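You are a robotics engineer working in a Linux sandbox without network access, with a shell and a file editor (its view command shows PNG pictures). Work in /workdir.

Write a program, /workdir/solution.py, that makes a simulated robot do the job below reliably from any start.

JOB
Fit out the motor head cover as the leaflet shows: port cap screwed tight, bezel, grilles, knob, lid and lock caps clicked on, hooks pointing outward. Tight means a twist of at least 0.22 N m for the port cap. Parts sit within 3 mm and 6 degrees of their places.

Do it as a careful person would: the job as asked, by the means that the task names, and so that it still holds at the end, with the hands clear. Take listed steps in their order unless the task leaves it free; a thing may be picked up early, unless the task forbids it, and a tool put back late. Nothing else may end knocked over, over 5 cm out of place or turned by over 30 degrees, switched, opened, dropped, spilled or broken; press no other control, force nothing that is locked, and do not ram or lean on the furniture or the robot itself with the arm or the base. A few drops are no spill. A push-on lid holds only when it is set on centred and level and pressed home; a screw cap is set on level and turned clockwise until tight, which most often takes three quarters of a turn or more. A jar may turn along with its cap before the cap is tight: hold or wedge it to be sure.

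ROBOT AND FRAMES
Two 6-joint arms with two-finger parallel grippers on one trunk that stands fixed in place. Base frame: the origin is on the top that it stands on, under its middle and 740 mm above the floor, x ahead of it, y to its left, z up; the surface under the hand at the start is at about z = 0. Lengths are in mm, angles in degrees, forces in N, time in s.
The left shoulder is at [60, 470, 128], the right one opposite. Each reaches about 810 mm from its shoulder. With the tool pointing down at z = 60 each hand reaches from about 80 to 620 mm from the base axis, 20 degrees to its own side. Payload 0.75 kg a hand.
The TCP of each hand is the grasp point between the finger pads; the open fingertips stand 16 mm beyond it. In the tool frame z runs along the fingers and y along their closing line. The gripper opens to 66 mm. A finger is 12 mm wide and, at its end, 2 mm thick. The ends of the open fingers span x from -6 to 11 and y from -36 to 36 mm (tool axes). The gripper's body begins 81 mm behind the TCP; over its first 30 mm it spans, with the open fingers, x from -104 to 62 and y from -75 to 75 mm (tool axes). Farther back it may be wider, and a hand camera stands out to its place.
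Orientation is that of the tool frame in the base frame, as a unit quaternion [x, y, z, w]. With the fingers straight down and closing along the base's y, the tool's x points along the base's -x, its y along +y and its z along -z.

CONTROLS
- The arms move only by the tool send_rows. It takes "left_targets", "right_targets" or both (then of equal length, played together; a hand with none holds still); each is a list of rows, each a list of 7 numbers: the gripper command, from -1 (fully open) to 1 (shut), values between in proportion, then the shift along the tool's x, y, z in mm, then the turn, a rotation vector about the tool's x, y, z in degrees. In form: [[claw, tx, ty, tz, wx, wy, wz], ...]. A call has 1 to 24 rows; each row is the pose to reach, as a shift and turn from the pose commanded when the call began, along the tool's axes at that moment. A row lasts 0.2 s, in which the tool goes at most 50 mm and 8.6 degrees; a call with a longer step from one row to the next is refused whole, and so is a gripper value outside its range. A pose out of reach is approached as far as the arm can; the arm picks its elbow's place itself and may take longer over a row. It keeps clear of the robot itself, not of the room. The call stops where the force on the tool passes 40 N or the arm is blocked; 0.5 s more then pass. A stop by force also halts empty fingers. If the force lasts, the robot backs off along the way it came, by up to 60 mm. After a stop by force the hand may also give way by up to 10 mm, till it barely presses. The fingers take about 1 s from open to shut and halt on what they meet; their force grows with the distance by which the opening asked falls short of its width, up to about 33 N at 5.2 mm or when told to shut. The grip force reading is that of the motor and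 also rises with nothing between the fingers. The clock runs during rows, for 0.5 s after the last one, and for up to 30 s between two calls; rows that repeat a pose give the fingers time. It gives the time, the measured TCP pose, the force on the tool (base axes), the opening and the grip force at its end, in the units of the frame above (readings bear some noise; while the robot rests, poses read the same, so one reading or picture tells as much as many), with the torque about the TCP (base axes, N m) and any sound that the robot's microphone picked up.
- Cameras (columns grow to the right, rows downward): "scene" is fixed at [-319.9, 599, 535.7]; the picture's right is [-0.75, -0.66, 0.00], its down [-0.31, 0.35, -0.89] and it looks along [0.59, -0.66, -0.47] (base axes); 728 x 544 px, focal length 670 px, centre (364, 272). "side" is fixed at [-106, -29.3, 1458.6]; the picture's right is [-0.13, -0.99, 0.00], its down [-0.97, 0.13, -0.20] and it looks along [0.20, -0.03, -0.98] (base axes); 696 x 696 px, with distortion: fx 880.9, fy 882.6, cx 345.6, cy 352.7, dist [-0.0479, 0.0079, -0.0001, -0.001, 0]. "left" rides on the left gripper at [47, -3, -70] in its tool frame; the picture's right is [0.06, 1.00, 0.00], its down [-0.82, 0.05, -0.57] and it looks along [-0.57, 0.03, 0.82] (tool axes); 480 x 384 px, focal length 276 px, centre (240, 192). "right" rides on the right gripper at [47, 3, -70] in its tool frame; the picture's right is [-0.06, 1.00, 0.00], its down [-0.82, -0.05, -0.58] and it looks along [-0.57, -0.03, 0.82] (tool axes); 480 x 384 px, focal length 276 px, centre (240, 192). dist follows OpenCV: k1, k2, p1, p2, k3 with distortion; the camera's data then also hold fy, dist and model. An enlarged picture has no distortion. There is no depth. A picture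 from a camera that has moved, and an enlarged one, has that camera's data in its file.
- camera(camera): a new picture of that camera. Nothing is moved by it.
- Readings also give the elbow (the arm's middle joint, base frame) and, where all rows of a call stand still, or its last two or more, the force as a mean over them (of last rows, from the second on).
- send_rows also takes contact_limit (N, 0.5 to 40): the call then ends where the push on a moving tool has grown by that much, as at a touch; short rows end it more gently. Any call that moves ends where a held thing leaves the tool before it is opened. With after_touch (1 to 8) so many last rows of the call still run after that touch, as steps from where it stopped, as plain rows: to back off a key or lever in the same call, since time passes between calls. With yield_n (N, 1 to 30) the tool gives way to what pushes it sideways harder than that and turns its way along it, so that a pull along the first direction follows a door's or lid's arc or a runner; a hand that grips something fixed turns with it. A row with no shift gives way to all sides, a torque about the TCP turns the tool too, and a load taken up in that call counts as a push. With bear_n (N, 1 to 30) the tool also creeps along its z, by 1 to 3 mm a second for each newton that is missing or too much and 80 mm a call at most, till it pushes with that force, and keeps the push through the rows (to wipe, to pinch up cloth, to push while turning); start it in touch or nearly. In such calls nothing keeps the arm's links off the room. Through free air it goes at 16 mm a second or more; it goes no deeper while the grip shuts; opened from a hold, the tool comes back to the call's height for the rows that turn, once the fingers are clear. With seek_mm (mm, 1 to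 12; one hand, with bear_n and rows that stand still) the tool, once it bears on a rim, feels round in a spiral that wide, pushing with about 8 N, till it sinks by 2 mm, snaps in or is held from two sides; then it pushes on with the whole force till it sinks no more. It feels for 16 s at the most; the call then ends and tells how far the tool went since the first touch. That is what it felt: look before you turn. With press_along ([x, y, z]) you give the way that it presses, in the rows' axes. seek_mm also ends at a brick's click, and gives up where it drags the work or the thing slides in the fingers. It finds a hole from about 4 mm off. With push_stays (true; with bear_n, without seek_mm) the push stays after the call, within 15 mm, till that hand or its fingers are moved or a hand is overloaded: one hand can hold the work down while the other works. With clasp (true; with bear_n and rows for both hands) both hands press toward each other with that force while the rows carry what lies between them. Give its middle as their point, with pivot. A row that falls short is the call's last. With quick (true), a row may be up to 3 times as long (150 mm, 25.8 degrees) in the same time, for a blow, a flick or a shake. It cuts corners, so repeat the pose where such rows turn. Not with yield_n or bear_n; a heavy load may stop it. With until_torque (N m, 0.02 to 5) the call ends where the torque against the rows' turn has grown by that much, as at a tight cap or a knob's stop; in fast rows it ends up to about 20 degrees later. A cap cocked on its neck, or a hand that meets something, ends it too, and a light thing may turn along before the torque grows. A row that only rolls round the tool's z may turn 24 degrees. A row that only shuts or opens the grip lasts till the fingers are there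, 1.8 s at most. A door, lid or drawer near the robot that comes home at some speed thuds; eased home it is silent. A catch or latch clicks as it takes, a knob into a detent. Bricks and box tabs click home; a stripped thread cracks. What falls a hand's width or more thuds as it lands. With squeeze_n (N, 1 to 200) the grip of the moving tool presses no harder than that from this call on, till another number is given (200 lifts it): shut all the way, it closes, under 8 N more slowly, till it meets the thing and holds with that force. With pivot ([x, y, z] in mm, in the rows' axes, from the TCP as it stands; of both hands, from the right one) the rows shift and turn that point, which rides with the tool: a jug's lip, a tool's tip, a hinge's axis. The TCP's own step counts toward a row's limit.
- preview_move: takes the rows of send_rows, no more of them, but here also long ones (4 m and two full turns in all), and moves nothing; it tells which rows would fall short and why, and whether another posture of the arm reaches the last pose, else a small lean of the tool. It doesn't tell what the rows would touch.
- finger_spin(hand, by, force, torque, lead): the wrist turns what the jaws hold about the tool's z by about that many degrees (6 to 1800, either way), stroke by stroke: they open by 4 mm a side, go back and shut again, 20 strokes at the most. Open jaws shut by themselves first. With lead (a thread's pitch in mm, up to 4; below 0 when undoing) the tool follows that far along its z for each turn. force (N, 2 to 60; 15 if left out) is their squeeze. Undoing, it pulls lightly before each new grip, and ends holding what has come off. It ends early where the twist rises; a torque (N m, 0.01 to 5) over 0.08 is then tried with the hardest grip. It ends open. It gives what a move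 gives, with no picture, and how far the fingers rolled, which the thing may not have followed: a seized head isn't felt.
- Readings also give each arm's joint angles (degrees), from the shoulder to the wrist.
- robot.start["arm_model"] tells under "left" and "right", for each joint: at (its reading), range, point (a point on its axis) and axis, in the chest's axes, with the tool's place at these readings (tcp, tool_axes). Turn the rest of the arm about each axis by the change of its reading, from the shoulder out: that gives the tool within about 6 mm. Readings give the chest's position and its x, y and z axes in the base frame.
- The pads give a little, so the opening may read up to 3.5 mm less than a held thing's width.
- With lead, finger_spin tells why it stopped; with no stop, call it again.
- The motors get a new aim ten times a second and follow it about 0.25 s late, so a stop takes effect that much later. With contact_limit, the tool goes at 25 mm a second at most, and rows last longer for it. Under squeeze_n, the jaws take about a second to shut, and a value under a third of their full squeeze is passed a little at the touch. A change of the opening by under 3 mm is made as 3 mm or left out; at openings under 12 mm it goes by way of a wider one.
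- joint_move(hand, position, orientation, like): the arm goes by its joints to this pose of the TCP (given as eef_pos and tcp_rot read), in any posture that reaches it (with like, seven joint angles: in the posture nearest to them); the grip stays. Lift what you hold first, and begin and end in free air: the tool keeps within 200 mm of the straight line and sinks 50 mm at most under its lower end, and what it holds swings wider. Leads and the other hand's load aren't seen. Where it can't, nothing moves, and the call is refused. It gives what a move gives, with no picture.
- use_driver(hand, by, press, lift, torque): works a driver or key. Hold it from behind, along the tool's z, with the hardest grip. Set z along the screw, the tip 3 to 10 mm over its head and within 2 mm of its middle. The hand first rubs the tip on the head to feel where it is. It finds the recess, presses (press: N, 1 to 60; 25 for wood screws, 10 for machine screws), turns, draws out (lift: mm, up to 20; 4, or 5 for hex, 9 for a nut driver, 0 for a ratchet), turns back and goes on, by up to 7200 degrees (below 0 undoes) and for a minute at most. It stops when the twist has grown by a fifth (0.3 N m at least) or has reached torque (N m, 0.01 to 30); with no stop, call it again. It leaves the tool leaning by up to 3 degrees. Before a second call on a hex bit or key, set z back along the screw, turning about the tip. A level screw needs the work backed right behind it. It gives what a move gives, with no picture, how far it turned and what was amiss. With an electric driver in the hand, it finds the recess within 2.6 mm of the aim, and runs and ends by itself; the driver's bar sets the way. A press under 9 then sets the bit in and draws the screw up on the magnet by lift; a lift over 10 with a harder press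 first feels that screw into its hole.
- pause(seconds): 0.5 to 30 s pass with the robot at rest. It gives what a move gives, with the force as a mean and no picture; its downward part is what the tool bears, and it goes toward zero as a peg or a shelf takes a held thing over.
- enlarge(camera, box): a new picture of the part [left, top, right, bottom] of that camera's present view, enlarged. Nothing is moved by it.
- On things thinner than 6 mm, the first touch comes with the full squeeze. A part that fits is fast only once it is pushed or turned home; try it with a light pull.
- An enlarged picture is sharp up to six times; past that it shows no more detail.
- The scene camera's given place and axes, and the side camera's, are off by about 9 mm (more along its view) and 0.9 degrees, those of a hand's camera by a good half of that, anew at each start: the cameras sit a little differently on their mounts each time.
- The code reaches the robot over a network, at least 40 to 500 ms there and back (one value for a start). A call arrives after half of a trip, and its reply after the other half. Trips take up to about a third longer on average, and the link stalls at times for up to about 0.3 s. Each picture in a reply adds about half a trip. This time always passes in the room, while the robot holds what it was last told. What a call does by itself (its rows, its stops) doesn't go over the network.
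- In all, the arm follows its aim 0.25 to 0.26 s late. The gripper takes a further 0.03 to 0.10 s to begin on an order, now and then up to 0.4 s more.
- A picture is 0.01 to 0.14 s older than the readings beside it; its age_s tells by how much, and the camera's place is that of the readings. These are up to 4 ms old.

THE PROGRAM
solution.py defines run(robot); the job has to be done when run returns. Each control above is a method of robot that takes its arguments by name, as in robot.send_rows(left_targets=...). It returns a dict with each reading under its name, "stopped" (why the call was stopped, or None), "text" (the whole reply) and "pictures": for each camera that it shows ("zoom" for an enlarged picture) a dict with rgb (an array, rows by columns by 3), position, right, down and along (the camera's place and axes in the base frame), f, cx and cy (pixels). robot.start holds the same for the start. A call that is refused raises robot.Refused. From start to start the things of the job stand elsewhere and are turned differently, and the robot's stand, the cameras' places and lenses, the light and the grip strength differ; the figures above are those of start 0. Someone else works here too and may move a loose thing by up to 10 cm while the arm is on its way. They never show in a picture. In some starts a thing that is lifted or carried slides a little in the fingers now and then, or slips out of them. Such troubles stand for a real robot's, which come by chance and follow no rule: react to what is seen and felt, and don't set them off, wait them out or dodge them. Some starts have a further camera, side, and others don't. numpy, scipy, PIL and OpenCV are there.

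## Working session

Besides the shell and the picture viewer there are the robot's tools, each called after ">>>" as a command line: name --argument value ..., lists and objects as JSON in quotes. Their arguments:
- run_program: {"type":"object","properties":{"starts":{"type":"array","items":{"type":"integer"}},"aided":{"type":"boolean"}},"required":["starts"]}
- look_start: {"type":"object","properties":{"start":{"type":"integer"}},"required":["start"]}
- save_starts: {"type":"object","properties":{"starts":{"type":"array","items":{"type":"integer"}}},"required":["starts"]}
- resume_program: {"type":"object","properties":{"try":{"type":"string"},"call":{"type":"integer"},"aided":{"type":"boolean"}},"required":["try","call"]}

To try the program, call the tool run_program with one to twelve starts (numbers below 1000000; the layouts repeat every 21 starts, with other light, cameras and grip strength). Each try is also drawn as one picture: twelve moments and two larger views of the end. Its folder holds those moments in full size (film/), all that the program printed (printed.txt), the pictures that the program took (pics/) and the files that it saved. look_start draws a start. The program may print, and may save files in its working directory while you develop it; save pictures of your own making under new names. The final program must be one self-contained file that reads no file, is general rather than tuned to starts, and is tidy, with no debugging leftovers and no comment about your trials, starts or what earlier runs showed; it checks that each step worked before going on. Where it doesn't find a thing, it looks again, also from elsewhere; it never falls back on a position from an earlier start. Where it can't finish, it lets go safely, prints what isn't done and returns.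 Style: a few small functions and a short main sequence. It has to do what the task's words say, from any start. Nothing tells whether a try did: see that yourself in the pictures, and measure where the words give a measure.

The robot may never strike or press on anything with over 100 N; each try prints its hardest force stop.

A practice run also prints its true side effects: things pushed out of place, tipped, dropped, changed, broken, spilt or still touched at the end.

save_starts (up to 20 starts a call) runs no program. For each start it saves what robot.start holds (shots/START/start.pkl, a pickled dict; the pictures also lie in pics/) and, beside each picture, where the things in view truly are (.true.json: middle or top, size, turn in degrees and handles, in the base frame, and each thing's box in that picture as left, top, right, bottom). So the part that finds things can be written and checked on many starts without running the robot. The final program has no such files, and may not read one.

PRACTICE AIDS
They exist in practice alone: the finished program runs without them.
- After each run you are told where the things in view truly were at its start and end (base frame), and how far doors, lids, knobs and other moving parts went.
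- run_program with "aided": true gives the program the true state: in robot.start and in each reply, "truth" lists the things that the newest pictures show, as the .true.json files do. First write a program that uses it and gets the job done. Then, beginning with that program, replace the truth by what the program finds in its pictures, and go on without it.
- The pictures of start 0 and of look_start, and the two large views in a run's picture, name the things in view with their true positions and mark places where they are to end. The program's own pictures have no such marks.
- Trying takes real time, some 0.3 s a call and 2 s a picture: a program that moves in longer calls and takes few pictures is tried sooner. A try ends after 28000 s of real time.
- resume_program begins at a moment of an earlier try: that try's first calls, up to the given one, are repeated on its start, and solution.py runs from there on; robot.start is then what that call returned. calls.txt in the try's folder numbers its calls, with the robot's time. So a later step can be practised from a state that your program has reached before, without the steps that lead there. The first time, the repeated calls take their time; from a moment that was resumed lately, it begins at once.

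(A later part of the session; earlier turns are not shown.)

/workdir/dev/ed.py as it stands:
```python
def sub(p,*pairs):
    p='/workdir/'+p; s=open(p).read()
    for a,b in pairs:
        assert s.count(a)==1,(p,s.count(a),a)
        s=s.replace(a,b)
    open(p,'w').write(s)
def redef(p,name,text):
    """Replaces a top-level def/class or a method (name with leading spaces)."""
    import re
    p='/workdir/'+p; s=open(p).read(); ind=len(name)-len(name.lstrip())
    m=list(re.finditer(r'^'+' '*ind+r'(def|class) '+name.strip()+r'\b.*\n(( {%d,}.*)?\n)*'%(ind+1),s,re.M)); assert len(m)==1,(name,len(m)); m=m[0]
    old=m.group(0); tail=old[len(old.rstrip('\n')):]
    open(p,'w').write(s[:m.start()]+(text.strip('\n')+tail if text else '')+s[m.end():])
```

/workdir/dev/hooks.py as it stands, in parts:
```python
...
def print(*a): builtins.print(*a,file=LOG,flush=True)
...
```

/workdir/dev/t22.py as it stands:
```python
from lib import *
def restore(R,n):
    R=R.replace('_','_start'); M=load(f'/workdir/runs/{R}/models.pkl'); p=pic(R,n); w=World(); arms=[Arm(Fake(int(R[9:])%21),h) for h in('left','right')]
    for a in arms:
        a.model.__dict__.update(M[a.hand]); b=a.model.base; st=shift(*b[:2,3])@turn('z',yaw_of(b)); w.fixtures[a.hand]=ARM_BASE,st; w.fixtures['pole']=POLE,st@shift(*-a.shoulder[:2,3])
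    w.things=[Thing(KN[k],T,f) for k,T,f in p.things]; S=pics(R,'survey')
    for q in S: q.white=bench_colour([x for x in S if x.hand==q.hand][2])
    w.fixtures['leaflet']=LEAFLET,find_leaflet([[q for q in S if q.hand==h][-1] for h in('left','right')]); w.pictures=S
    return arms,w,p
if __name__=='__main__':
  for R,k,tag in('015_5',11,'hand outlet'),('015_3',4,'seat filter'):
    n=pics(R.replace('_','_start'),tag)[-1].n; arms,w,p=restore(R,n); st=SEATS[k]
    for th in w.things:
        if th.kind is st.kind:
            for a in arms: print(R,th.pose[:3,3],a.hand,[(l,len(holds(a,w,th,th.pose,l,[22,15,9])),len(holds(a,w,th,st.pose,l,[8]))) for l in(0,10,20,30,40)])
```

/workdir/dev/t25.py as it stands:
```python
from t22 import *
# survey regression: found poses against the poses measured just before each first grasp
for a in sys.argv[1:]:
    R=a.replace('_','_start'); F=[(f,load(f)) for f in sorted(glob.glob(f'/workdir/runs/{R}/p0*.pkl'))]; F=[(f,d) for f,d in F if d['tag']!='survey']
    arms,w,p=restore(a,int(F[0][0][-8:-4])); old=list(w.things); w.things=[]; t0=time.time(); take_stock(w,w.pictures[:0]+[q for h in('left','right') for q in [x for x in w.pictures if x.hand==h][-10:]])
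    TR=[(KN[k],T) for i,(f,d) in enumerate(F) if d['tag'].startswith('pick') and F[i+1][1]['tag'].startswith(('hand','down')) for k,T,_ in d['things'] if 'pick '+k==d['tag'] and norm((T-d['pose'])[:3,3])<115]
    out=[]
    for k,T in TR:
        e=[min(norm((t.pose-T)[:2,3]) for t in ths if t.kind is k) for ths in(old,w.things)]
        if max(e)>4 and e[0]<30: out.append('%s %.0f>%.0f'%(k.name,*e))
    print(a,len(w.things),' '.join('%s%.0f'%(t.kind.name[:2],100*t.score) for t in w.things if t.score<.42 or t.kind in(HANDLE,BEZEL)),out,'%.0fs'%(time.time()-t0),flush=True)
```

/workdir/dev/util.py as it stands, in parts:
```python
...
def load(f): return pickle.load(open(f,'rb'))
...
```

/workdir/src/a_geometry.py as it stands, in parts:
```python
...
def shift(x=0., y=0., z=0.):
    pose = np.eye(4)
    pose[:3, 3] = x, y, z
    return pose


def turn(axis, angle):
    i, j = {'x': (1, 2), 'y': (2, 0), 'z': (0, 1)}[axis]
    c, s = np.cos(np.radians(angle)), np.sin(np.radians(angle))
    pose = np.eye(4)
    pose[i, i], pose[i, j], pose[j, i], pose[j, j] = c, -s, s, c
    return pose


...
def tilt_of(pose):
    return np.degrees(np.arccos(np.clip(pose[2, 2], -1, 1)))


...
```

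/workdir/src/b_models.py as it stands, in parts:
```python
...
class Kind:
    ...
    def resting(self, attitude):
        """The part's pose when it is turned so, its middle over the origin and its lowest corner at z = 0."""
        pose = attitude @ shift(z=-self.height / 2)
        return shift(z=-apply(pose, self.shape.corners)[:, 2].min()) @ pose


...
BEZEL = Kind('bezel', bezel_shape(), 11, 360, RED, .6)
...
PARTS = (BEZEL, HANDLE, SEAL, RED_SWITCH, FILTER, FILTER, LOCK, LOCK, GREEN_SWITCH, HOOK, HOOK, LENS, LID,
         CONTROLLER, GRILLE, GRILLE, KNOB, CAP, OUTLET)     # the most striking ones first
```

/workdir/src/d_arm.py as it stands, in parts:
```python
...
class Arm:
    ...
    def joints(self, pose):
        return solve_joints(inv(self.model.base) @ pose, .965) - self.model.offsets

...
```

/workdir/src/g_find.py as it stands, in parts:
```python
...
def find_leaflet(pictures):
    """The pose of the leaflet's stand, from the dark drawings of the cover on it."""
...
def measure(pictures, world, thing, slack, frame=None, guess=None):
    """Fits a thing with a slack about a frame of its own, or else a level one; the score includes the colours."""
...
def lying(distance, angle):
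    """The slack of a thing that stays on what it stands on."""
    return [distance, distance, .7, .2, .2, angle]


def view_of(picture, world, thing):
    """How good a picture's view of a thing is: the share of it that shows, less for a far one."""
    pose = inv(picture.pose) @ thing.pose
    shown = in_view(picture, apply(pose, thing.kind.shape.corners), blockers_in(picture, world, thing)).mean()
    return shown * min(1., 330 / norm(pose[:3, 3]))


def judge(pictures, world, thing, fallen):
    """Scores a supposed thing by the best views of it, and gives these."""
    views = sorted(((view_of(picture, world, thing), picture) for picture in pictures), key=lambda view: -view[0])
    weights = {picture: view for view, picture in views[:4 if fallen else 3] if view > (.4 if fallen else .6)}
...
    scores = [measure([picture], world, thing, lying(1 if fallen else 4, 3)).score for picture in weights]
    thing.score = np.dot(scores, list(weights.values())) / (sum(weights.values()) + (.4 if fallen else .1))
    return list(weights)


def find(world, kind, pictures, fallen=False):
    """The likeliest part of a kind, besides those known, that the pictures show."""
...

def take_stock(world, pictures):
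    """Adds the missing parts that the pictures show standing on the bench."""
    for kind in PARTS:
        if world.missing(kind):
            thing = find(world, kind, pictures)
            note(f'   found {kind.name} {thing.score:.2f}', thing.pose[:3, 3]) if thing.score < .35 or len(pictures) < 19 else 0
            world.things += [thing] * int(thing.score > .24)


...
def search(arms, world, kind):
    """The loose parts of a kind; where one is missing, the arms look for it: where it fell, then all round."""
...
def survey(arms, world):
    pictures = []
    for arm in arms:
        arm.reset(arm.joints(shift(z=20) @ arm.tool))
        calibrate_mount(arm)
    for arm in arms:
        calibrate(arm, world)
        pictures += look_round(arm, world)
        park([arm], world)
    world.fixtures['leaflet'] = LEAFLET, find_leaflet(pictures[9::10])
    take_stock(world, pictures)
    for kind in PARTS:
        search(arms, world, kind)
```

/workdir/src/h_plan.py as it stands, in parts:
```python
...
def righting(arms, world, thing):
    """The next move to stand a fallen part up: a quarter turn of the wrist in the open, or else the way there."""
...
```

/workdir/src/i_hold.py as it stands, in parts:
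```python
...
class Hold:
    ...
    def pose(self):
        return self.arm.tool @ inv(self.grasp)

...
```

View /workdir/pics/m.png

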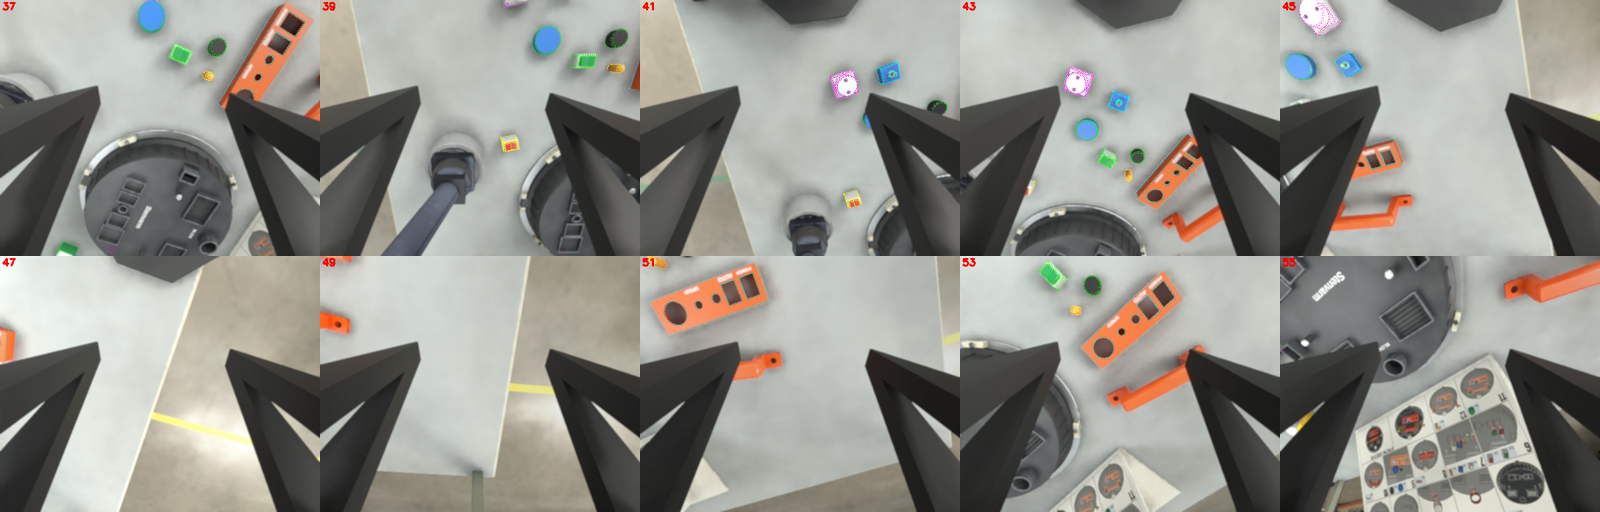

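```bash
cd /workdir/dev && export PYTHONPATH=.:$PYTHONPATH && cat > /tmp/e9.py <<'E'
from ed import *
sub('src/g_find.py',("""    if fallen and weights:
        for distance, angle in (6, 15), (3, 10), (1, 4):
            thing.pose = measure(list(weights), world, thing, [distance] * 3 + [angle] * 3).pose
""","""    slacks = [lying(thing.kind.radius / 8, 6)] * round(thing.kind.radius / 45)
    slacks += [[distance] * 3 + [angle] * 3 for distance, angle in ((6, 15), (3, 10), (1, 4)) if fallen]
    for slack in slacks if weights else ():
        thing.pose = measure(list(weights), world, thing, slack).pose
"""),
("""    take_stock(world, pictures)
""" if 0 else """find_leaflet(pictures[9::10])
    take_stock(world, pictures)
""","""find_leaflet(pictures[9::10])
    take_stock(world, pictures)
    for kind in PARTS:
        search(arms, world, kind)
"""))
sub('dev/t25.py',("and not F[i+1][1]['tag'].startswith(('pick','search'))","and F[i+1][1]['tag'].startswith(('hand','down'))"),("'min %.2f'%min(t.score for t in w.things)","' '.join('%s%.0f'%(t.kind.name[:2],100*t.score) for t in w.things if t.score<.42 or t.kind in(HANDLE,BEZEL))"),("<125]","<115]"))
E
python3 /tmp/e9.py; (python3 t25.py 023_{42,43,45,48,49,50} 022_{2,3,4} > /tmp/a.txt 2>&1 &  python3 t25.py 023_{51,52,53,54,57,59} 022_{5,16} > /tmp/b.txt 2>&1; wait); cat /tmp/a.txt /tmp/b.txt | cut -c1-250
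```

```text
023_42 19 be50 ha32 re38 gr34 ou35 [] 21s
023_43 19 be67 ha44 re35 gr39 ou37 [] 23s
023_45 19 be64 ha49 re39 gr39 ou35 [] 26s
023_48 19 be58 ha42 re35 gr34 ho41 ho36 ou34 ['grille 0>11', 'grille 11>1'] 22s
023_49 19 be61 ha45 re37 gr38 ho42 ou39 ['grille 0>12', 'grille 11>1'] 23s
023_50 19 be42 ha42 re33 gr31 ou31 ['grille 0>11', 'grille 5>0', 'grille 12>2'] 23s
022_2 19 be57 ha51 re39 gr40 ho40 ho38 po42 ou41 ['lock cap 0>10', 'lock cap 6>0'] 20s
022_3 19 be54 ha42 re35 gr35 ho38 ho37 ou36 ['lock cap 19>19'] 24s
022_4 19 be65 ha44 re38 gr39 ou35 ['grille 10>1'] 23s
023_51 19 be59 ha43 re38 gr39 ho41 ou41 ['grille 12>2'] 20s
023_52 19 be58 ha42 re40 gr36 ho40 ho38 ou37 ['filter 0>9', 'filter 10>1'] 23s
023_53 19 be58 ha44 re36 gr36 ho42 ho39 ou30 [] 26s
023_54 19 be58 ha48 re37 gr38 ho39 ho38 po40 ou32 ['grille 0>11', 'grille 11>0'] 22s
023_57 19 be66 ha50 re37 gr41 ou39 [] 23s
023_59 19 be70 ha47 gr42 ou40 [] 22s
022_5 19 be61 ha51 re38 gr35 ou34 [] 23s
022_16 19 be67 ha52 gr40 ho41 ho36 ou40 [] 24s
```

```bash
cd /workdir/dev && export PYTHONPATH=.:$PYTHONPATH && cat > t26.py <<'E'
from t22 import *
R='023_start42'; n=int([f for f in sorted(glob.glob(f'/workdir/runs/{R}/p0*.pkl')) if load(f)['tag']!='survey'][0][-8:-4])
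arms,w,p=restore('023_42',n); P=[q for h in('left','right') for q in [x for x in w.pictures if x.hand==h][-10:]]
take_stock(w,P); print(w.things[-1].pose[:3,3])
if sys.argv[1]=='find':
  for th in list(w.things):
    V=sorted(P,key=lambda p:-view_of(p,w,th))[:4]; w.things.remove(th); t0=time.time(); f=find(w,th.kind,V,True); w.things.append(th)
    print(th.kind.name,'%.2f'%f.score,(f.middle-th.middle).round(),'tilt %.0f'%tilt_of(f.pose),'%.0fs'%(time.time()-t0),flush=True)
else:
  rs=np.random.default_rng(0)
  for th in list(w.things):
    T=th.pose; k=th.kind; side=[('x',180),('x',90),('y',90)][rs.integers(3)] if k is not HANDLE else ('y',90)
    th.pose=shift(*T[:2,3])@turn('z',rs.uniform(0,360))@k.resting(turn(*side)); o=[]; t0=time.time()
    for _ in range(5):
        if tilt_of(th.pose)<45: break
        way=righting(arms,w,th)
        if not way.arm: o.append('NONE'); break
        o.append('%s %.0f>%.0f c%.0f (%d,%d) t%.0f q5 %.0f'%(way.arm.hand[0],180-tilt_of(th.pose@way.grasp),180-tilt_of(way.goal@way.grasp),way.cost,*way.goal[:2,3],tilt_of(way.goal),way.arm.joints(way.goal@way.grasp)[4])); th.pose=way.goal
    th.pose=T; print(k.name,side,*o,'%.0fs'%(time.time()-t0),sep=' | ',flush=True)
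E
(timeout 550 python3 t26.py find > /tmp/a.txt 2>&1 &  timeout 550 python3 t26.py plan > /tmp/b.txt 2>&1; wait); cat /tmp/a.txt /tmp/b.txt | cut -c1-250
```

```text
[134.32 285.64  -2.35]
bezel 0.47 [-0. -0. -1.] tilt 1 11s
seal 0.72 [-0. -1. -2.] tilt 167 1s
red switch 0.35 [-0. -0. -0.] tilt 5 3s
filter 0.63 [ 0. -1. -2.] tilt 1 5s
filter 0.58 [-1.  0. -2.] tilt 3 4s
lock cap 0.50 [ 1.  1. -5.] tilt 178 1s
lock cap 0.51 [ 0. -0. -2.] tilt 180 2s
green switch 0.37 [ 1.  1. -6.] tilt 169 3s
hook 0.44 [ 0.  0. -0.] tilt 2 12s
hook 0.43 [ 0. -0. -1.] tilt 1 13s
lens 0.56 [ 2.  0. -3.] tilt 176 2s
lid 0.45 [ 0.  0. -0.] tilt 1 3s
controller 0.47 [-0. -0. -0.] tilt 3 4s
grille 0.66 [ 0.  0. -1.] tilt 1 10s
grille 0.65 [ 0. -0. -0.] tilt 1 10s
knob 0.52 [ 1.  0. -4.] tilt 172 5s
port cap 0.46 [ 0.  1. -0.] tilt 3 4s
outlet 0.33 [ 0. -0. -1.] tilt 1 8s
handle 0.33 [-1. -0.  1.] tilt 1 9s
[134.32 285.64  -2.35]
bezel | ('y', 90) | NONE | 0s
seal | ('x', 90) | r 38>52 c67 (193,-308) t0 q5 107 | 2s
red switch | ('x', 180) | l 38>52 c88 (165,635) t90 q5 -23 | l 38>52 c79 (179,638) t0 q5 -22 | 2s
filter | ('x', 180) | NONE | 1s
filter | ('x', 90) | r 38>52 c84 (145,-170) t0 q5 -26 | 0s
lock cap | ('x', 90) | r 10>10 c84 (181,-452) t90 q5 41 | r 38>52 c66 (193,-308) t0 q5 109 | 6s
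lock cap | ('x', 90) | r 20>20 c93 (181,-452) t90 q5 83 | r 38>52 c66 (101,-194) t0 q5 101 | 6s
green switch | ('y', 90) | l 0>0 c124 (145,426) t90 q5 60 | l 38>52 c99 (179,638) t0 q5 -22 | 2s
hook | ('x', 90) | r 38>52 c84 (145,-170) t0 q5 -22 | 0s
hook | ('y', 90) | NONE | 1s
lens | ('y', 90) | l 0>0 c92 (100,443) t90 q5 54 | l 38>52 c83 (111,439) t0 q5 116 | 6s
lid | ('x', 180) | l 0>0 c84 (111,439) t180 q5 55 | l 38>52 c83 (172,637) t90 q5 -21 | l 0>0 c65 (121,502) t90 q5 56 | l 38>52 c65 (129,629) t0 q5 111 | 9s
controller | ('x', 180) | l 38>52 c82 (163,635) t90 q5 -23 | l 38>52 c79 (179,638) t0 q5 -22 | 1s
grille | ('x', 180) | NONE | 0s
grille | ('x', 180) | NONE | 0s
knob | ('x', 180) | l 0>0 c79 (111,439) t180 q5 55 | l 38>54 c78 (-97,180) t90 q5 30 | l 0>0 c65 (120,502) t90 q5 55 | l 38>52 c65 (129,629) t0 q5 112 | 6s
port cap | ('x', 180) | r 38>54 c79 (130,-442) t90 q5 28 | r 38>52 c64 (141,-444) t0 q5 108 | 5s
outlet | ('x', 90) | l 38>52 c79 (179,638) t0 q5 -22 | 1s
handle | ('y', 90) | NONE | 0s
```

```bash
cd /workdir && wc -l src/*.py src_023/*.py solution.py && ls dev
```

```text
   195 src/a_geometry.py
   144 src/b_models.py
   155 src/c_vision.py
   237 src/d_arm.py
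    98 src/e_world.py
   121 src/f_calibrate.py
   250 src/g_find.py
   131 src/h_plan.py
   239 src/i_hold.py
   134 src/j_job.py
   189 src_023/a_geometry.py
   135 src_023/b_models.py
   153 src_023/c_vision.py
   229 src_023/d_arm.py
    85 src_023/e_world.py
   123 src_023/f_calibrate.py
   180 src_023/g_find.py
   115 src_023/h_plan.py
   245 src_023/i_hold.py
   130 src_023/j_job.py
  1565 solution.py
  4853 total
base0.py
blk.py
build.py
bundle.py
bundle2.py
cover.pkl
cover.py
covfit.py
ed.py
fingers.py
full.py
hooks.py
jid.py
kin.py
kin0.pkl
kin2.py
lib.py
parts.py
parts2.py
parts3.py
rv.py
show.py
sm.py
t1.py
t10.py
t11.py
t12.py
t13.py
t14.py
t15.py
t16.py
t17.py
t18.py
t19.py
t2.py
t20.py
t21.py
t22.py
t23.py
t24.py
t25.py
t26.py
t3.py
t4.py
t5.py
t6.py
t7.py
t8.py
t9.py
ta.py
util.py
x1.py
x10.py
x11.py
x2.py
x3.py
x4.py
x5.py
x6.py
x7.py
x8.py
x9.py
```

```bash
cd /workdir && cat src/a_geometry.py src/b_models.py
```

```text
"""Fits out the motor head cover with two soft arms, guided by their hand cameras.

Poses are 4 x 4 matrices, lengths mm, angles degrees.  The world's frame lies on the bench under the middle of the
cover, with x toward the port; a part's frame lies in the middle of its foot, with the world's axes when it is fitted.
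"""
import functools
import itertools
import re
from dataclasses import dataclass, field

import cv2
import numpy as np
from scipy.spatial import ConvexHull
from scipy.spatial.transform import Rotation

norm = np.linalg.norm


# ---------------------------------------------------------------- poses

def shift(x=0., y=0., z=0.):
    pose = np.eye(4)
    pose[:3, 3] = x, y, z
    return pose


def turn(axis, angle):
    i, j = {'x': (1, 2), 'y': (2, 0), 'z': (0, 1)}[axis]
    c, s = np.cos(np.radians(angle)), np.sin(np.radians(angle))
    pose = np.eye(4)
    pose[i, i], pose[i, j], pose[j, i], pose[j, j] = c, -s, s, c
    return pose


def inv(pose):
    out = np.eye(4)
    out[:3, :3] = pose[:3, :3].T
    out[:3, 3] = -pose[:3, 3] @ pose[:3, :3]
    return out


def to_pose(vector):
    """The pose of a shift and a rotation vector."""
    pose = shift(*vector[:3])
    pose[:3, :3] = cv2.Rodrigues(np.radians(np.asarray(vector[3:], float)))[0]
    return pose


def to_vector(pose):
    return np.r_[pose[:3, 3], Rotation.from_matrix(pose[:3, :3]).as_rotvec(degrees=True)]


def apply(pose, points):
    return np.asarray(points, float) @ pose[:3, :3].T + pose[:3, 3]


def yaw_of(pose):
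    return np.degrees(np.arctan2(pose[1, 0] - pose[0, 1], pose[0, 0] + pose[1, 1]))


def tilt_of(pose):
    return np.degrees(np.arccos(np.clip(pose[2, 2], -1, 1)))


def wrap(angle, period=360.):
    return (angle + period / 2) % period - period / 2


def doubt(sigmas, frame=np.eye(4)):
    """Columns of likely small motions, from their sizes along and about the axes of a frame."""
    axes, origin = frame[:3, :3], frame[:3, 3]
    swing = np.radians(np.cross(origin, axes.T).T)
    return np.block([[axes, swing], [np.zeros((3, 3)), axes]]) * np.asarray(sigmas, float)


# ---------------------------------------------------------------- shapes

def rect(dx, dy, z, x=0., y=0.):
    return np.array([[x + i * dx / 2, y + j * dy / 2, z] for i, j in ((1, 1), (-1, 1), (-1, -1), (1, -1))])


def circle(r, z, x=0., y=0., n=32):
    a = np.arange(n) * 2 * np.pi / n
    r = r * (1 + (np.pi / n) ** 2 / 3)
    return np.c_[x + r * np.cos(a), y + r * np.sin(a), np.full(n, float(z))]


def box(dx, dy, z0, z1, bevel=0., x=0., y=0.):
    b = 2 * bevel
    levels = [(dx - b, dy - b, z0), (dx - b, dy - b, z1)]
    if bevel:
        levels += [(dx - i, dy - b + i, z) for i in (0, b) for z in (z0 + bevel, z1 - bevel)]
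    return np.vstack([rect(*level, x, y) for level in levels])


def lathe(*profile, x=0., y=0., n=32):
    return np.vstack([circle(r, z, x, y, n) for r, z in profile])


def planes_of(corners):
    return np.unique(ConvexHull(corners).equations.round(5), axis=0).astype('f4')


def crossing(planes, points, eye):
    """Where the rays from the points (0) to the eye (1) enter and leave a convex body."""
    start = points @ planes[:, :3].T + planes[:, 3]
    rate = planes[:, :3] @ eye + planes[:, 3] - start
    at = -start / np.where(np.abs(rate) < 1e-6, 1e-6, rate)
    return np.where(rate <= -1e-6, at, -9).max(1), np.where(rate > -1e-6, at, 9).min(1)


class Shape:
    """A body as a camera sees it: convex solids with holes that hide things, and edges to look for."""
    UP = np.array([0., 0., 1.])

    def __init__(self):
        self.solids, self.hulls, self.corners, self.edges = [], [], np.zeros((0, 3)), np.zeros((0, 14))
        self.detail = self      # what it looks like from close by

    def add_edges(self, a, b, left, right, smooth=0., width=0.):
        columns = np.broadcast_arrays(a, b, left, right)
        self.edges = np.vstack([self.edges, np.c_[np.hstack(columns), smooth + 0 * a[:, 0], width + 0 * a[:, 0]]])
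        return self

    def solid(self, corners, drawn=True):
        centre = (corners.min(0) + corners.max(0)) / 2
        self.solids.append((planes_of(corners), [], centre, norm(corners - centre, axis=1).max()))
        self.hulls.append(corners)
        self.corners = np.vstack(self.hulls)
        if not drawn:
            return self
        hull = ConvexHull(corners)
        face, side = np.nonzero(hull.neighbors > np.arange(len(hull.simplices))[:, None])
        left, right = hull.equations[face, :3], hull.equations[hull.neighbors[face, side], :3]
        a, b = (corners[hull.simplices[face, (side + k) % 3]] for k in (1, 2))
        flat = (left * right).sum(1)
        real = flat < 0.9999
        return self.add_edges(a[real], b[real], left[real], right[real], flat[real] > 0.92)

    def hole(self, rim, depth, drawn=True):
        """Cuts a hole down into the last solid."""
        self.solids[-1][1].append(planes_of(np.vstack([rim + self.UP, rim - self.UP * depth])))
        return self.line(rim) if drawn else self

    def line(self, loop, width=0.):
        """A closed line seen from above: a step in colour or, with a width, a bright rim."""
        return self.add_edges(loop, np.roll(loop, -1, 0), self.UP, self.UP, width=width)

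    def hollow(self, rim):
        """The rim of a hollow in the underside."""
        for shape in {self, self.detail}:
            shape.add_edges(rim, np.roll(rim, -1, 0), -self.UP, -self.UP)
        return self

    def hides(self, points, eye, margin=-0.1):
        points, eye = points.astype('f4'), eye.astype('f4')
        hidden = np.zeros(len(points), bool)
        rays = (eye - points) / norm(eye - points, axis=1)[:, None]
        grow = np.float32([0, 0, 0, margin])
        for planes, holes, centre, radius in self.solids:
            along = rays @ (centre - eye)
            near = np.nonzero((norm(centre - eye) ** 2 - along ** 2 < (radius + margin + 1) ** 2) & ~hidden)[0]
            if len(near):
                enter, leave = crossing(planes - grow, points[near], eye)
                enter, leave = np.maximum(enter, 0), np.minimum(leave, 1)
                hit = leave > enter
                for hole in holes:
                    first, last = crossing(hole + grow, points[near], eye)
                    hit &= (first > enter) | (last < leave)
                hidden[near] = hit
        return hidden

    def distance(self, points, most=60.):
        """How far each point is outside at the least, holes taken as filled."""
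        gaps = np.full(len(points), most)
        for planes, _, centre, radius in self.solids:
            near = norm(points - centre, axis=1) < radius + most
            gaps[near] = np.minimum(gaps[near], (points[near] @ planes[:, :3].T + planes[:, 3]).max(1))
        return gaps

    def outline(self, eye, spacing):
        """Points on the edges seen from the eye, an angle apart, with the edges' directions and widths."""
        edges = (self.detail if spacing * norm(eye) < 1.6 else self).edges
        a, b, left, right = (edges[:, k:k + 3] for k in (0, 3, 6, 9))
        view = eye - (a + b) / 2
        front, other = (left * view).sum(1) > 0, (right * view).sum(1) > 0
        shown = np.where(edges[:, 12] > 0, front ^ other, front | other)
        length = shown * norm(np.cross(b - a, view), axis=1) / (view * view).sum(1)
        ends = np.cumsum(length)
        marks = np.arange(spacing / 2, ends[-1], spacing)
        k = np.searchsorted(ends, marks)
        points = b[k] + (a - b)[k] * ((ends[k] - marks) / length[k])[:, None]
        seen = ~self.hides(points, eye)
        k = k[seen]
        return points[seen], (b - a)[k] / norm((b - a)[k], axis=1)[:, None], edges[k, 13]


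# ---------------------------------------------------------------- the hand, the cover and the parts

def peg(radius, z0, z1, bevel, **where):
    return lathe((radius, z0), (radius, z1 - bevel), (radius - bevel, z1), **where)


def fluted(radius, height, bevel, depth):
    """A chamfered cap with 24 ribs."""
    shape = Shape().solid(peg(radius - depth / 2, 0, height, bevel))
    shape.detail, shape.solids = Shape(), Shape().solid(peg(radius - depth - .1, 0, height, bevel)).solids
    rings = [circle(r, z, n=48) - circle(depth, 0, n=48) * (np.arange(48) % 2)[:, None]
             for r, z in ((radius, 0), (radius, height - bevel), (radius - bevel, height))]
    outward, across = (np.cross(np.roll(rings[0], -k, 0) - rings[0], Shape.UP)[::k] for k in (1, 2))
    for ring, facing in zip(rings, (outward, outward + Shape.UP * norm(outward[0]), Shape.UP)):
        shape.detail.add_edges(ring, np.roll(ring, -1, 0), facing, facing)
    shape.detail.add_edges(rings[0][::2], rings[1][::2], across, np.roll(across, 1, 0), 1.)
    return shape


@functools.lru_cache
def fingers(opening):
    tip, root, carriage = rect(10.1, .55, 16, 3.85, .28), rect(35.8, 15.3, -30, .8, 11.85), rect(56, 18.5, -47, 3, 14.8)
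    shape = Shape()
    for side in (1, -1):
        shape.solid((np.vstack([tip, root]) + [0, opening / 2, 0]) * [1, side, 1])
        shape.solid((np.vstack([root, carriage, carriage - [0, 0, 12]]) + [0, opening / 2, 0]) * [1, side, 1], False)
    shape.edges = shape.edges[(shape.edges[:, [2, 5]] > 0).any(1)]
    shape.edges[:, 12] = 1
    return shape


def cover_shape():
    shape = Shape().line(circle(134.3, DECK - .5, n=96))
    sockets = [(30.8, 22.8, 9, ROW, 63), (30.8, 22.8, 9, ROW, 35), (30.8, 28.8, 9, ROW, -17), (38.8, 38.8, 9, ROW, -55)]
    for side in (1, -1):
        sockets += [(42.55, 58.5, 10, 52, 62 * side), (25.1, 17.4, 16, 0, 117 * side)]
        shape.solid(lathe((5, DECK), (5, DECK + 17.2), y=80 * side), False)
        shape.solid(lathe((5, DECK + 17.2), (3.8, DECK + 18.7), y=80 * side))
    for dx, dy, height, x, y in sockets:
        shape.solid(box(dx + 2, dy + 2, DECK, DECK + height - .9, 0, x, y), False)
        shape.hole(rect(dx - 2, dy - 2, DECK + height, x, y), height + 1, False)
        shape.line(rect(dx, dy, DECK + height - .8, x, y), 2.)
    for radius, wall, height, x, y in (7.43, 2., 9, ROW, 11), (15.4, 2.5, 20, 100, 0):
        shape.solid(lathe((radius + wall / 2, DECK), (radius + wall / 2, DECK + height - .9), x=x, y=y, n=16), False)
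        shape.line(circle(radius, DECK + height - .65, x, y), wall)
    return shape


def switch_shape():
    shape = Shape().solid(box(28, 20, 0, 22, 1.2))
    for side in (1, -1):
        shape.solid(apply(shift(4.6 * side, 0, 26.4) @ turn('y', -7.5 * side), box(11.6, 15.1, -6, 0, 1.2)))
    return shape


def outlet_shape():
    shape = Shape().solid(box(36, 36, 0, 17, 1.2)).solid(peg(16, 17, 30, 1.2))
    return shape.line(circle(2.45, 30, 0, 9.5, 12)).line(circle(2.45, 30, 0, -9.5, 12))


def grille_shape():
    shape = Shape().solid(box(49.8, 65.7, 0, 23.9)).hollow(rect(45.4, 61.4, 0))
    for x, width in ((-21.4, 2.6), (-10.88, 3.3), (0, 3.3), (10.88, 3.3), (21.4, 2.6)):
        shape.line(rect(width, 61.5, 24.2, x))
    return shape


def bezel_shape():
    shape = Shape().solid(box(50.4, 162.4, 0, 21)).hollow(rect(46, 158, 0))
    for rim in (rect(29, 21, 21, 0, 63), rect(29, 21, 21, 0, 35), circle(6.5, 21, 0, 11, 20),
                circle(5.8, 21, 0, -17, 20), circle(16.7, 21, 0, -55)):
        shape.hole(rim, 25).line(rim - 2 * Shape.UP)
    return shape


def handle_shape():
    shape = Shape().solid(box(24, 132, 42.3, 60, 3.9))
    for side in (1, -1):
        shape.solid(box(20, 14, 2, 46, 1.5, 0, 58.6 * side))
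        shape.solid(box(24, 28, 0, 8, .3, 0, 79 * side)).hole(circle(5.2, 8, 0, 80 * side, 20), 12)
    return shape


@dataclass(eq=False)
class Kind:
    name: str
    shape: Shape
    grip: float         # the height at which the fingers' ends take it
    period: float       # the turn after which it looks the same; 0 for a smooth round part
    paint: int          # its telling colour
    share: float        # how much of it is seen in that colour, at the least
    wall: float = 0.    # the thickness of the wall by which a soft ring is taken
    stem: tuple = ()    # the thickness, y and z of a stem by which it is taken when it lies on its side

    def __post_init__(self):
        corners = self.shape.corners
        (self.width, self.depth, _), self.height = np.ptp(corners, axis=0), corners[:, 2].max()
        self.radius, self.round = norm(corners[:, :2], axis=1).max(), self.period < 90
        self.spans = dict.fromkeys(range(0, 360, 15) if self.round else (90, 270), self.wall or self.width)
        if self.stem or self.depth < 57 and not self.round:
            self.spans.update(dict.fromkeys((0, 180), self.stem[0] if self.stem else self.depth))

    def grasp(self, heading, lean):
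        """The tool's pose in the part's frame."""
        y, z = self.stem[1:] if self.stem and heading % 180 == 0 else (0, self.grip)
        sine, aside = np.sin(np.radians(lean)), (self.width - self.wall) / 2 * (self.wall > 0)
        return shift(0, y, z) @ turn('z', heading) @ pointing((4 * sine ** 3, aside, 5 * abs(sine)), 0, lean)

    def resting(self, attitude):
        """The part's pose when it is turned so, its middle over the origin and its lowest corner at z = 0."""
        pose = attitude @ shift(z=-self.height / 2)
        return shift(z=-apply(pose, self.shape.corners)[:, 2].min()) @ pose


PLAIN, DARK, RED, YELLOW, GREEN, BLUE = range(6)
DECK, ROW = 56., -72.
COVER = cover_shape()
COVER_BODY = Shape().solid(lathe((152, 0), (150, 20), (140, DECK - 4), (135, DECK))).solid(lathe((165, 0), (163, 4)))
POLE = Shape().solid(lathe((56, 0), (56, 45), (38, 110), n=16)).solid(np.vstack([circle(26, 110), circle(60, 700, -140)]))
ARM_BASE = Shape().solid(lathe((104, 0), (104, 20), n=16)).solid(lathe((70, 0), (70, 80), (50, 160), n=16))
ARM_BASE.solid(box(130, 110, 0, 45, 0, -135))
LEAFLET = Shape().solid(np.vstack([rect(192, 425, 0, 96), rect(10, 425, 266, 146)]))
UNSEEN_LEAFLET = Shape().solid(np.vstack([rect(200, 700, 0, 270), rect(50, 700, 290, 330)]))
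SEAL = Kind('seal', Shape().solid(lathe((23, .6), (23, 8.4))).hole(circle(17.35, 8.4), 12), 4.3, 0, RED, .35, 5.6)
CAP = Kind('port cap', fluted(22, 22, 1.5, 1).hollow(circle(17.5, 0)), 9, 15, PLAIN, .85)
FILTER = Kind('filter', Shape().solid(box(39.2, 55.3, 0, 20)).line(rect(33.6, 49.5, 20)), 11.5, 180, GREEN, .12)
GRILLE = Kind('grille', grille_shape(), 12, 180, PLAIN, .3)
RED_SWITCH = Kind('red switch', switch_shape(), 11, 180, RED, .2)
GREEN_SWITCH = Kind('green switch', switch_shape(), 11, 180, GREEN, .2)
LENS = Kind('lens', Shape().solid(lathe((5.93, 0), (5.93, 21.2), (3.57, 24.2))), 12, 0, YELLOW, .5)
CONTROLLER = Kind('controller', Shape().solid(box(28, 26, 0, 17, 1.2)).solid(peg(5, 17, 22, .8, n=20))
                  .solid(peg(3, 22, 32, .8, n=20)), 9.5, 180, BLUE, .6)
OUTLET = Kind('outlet', outlet_shape(), 9.5, 180, PLAIN, .8)
BEZEL = Kind('bezel', bezel_shape(), 11, 360, RED, .6)
KNOB = Kind('knob', fluted(13, 16, 1.5, .83).hollow(circle(3.3, 0)), 7, 15, DARK, .6)
LID = Kind('lid', Shape().solid(peg(19.5, 0, 14, 1.6)).hollow(circle(16.5, 0)), 6, 0, BLUE, .8)
HANDLE = Kind('handle', handle_shape(), 49, 180, RED, .6, stem=(14, 58.6, 11))
LOCK = Kind('lock cap', Shape().solid(peg(9.93, 0, 18.1, 1.5)).hollow(circle(5.3, 0)), 9, 0, GREEN, .8)
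HOOK = Kind('hook', Shape().solid(box(22, 14, 0, 42, 1.2)).solid(box(21.9, 22.5, 35, 41.95, 1.9, 0, -15)),
            28, 360, YELLOW, .7, stem=(14, 0, 9))
PARTS = (BEZEL, HANDLE, SEAL, RED_SWITCH, FILTER, FILTER, LOCK, LOCK, GREEN_SWITCH, HOOK, HOOK, LENS, LID,
         CONTROLLER, GRILLE, GRILLE, KNOB, CAP, OUTLET)     # the most striking ones first
```

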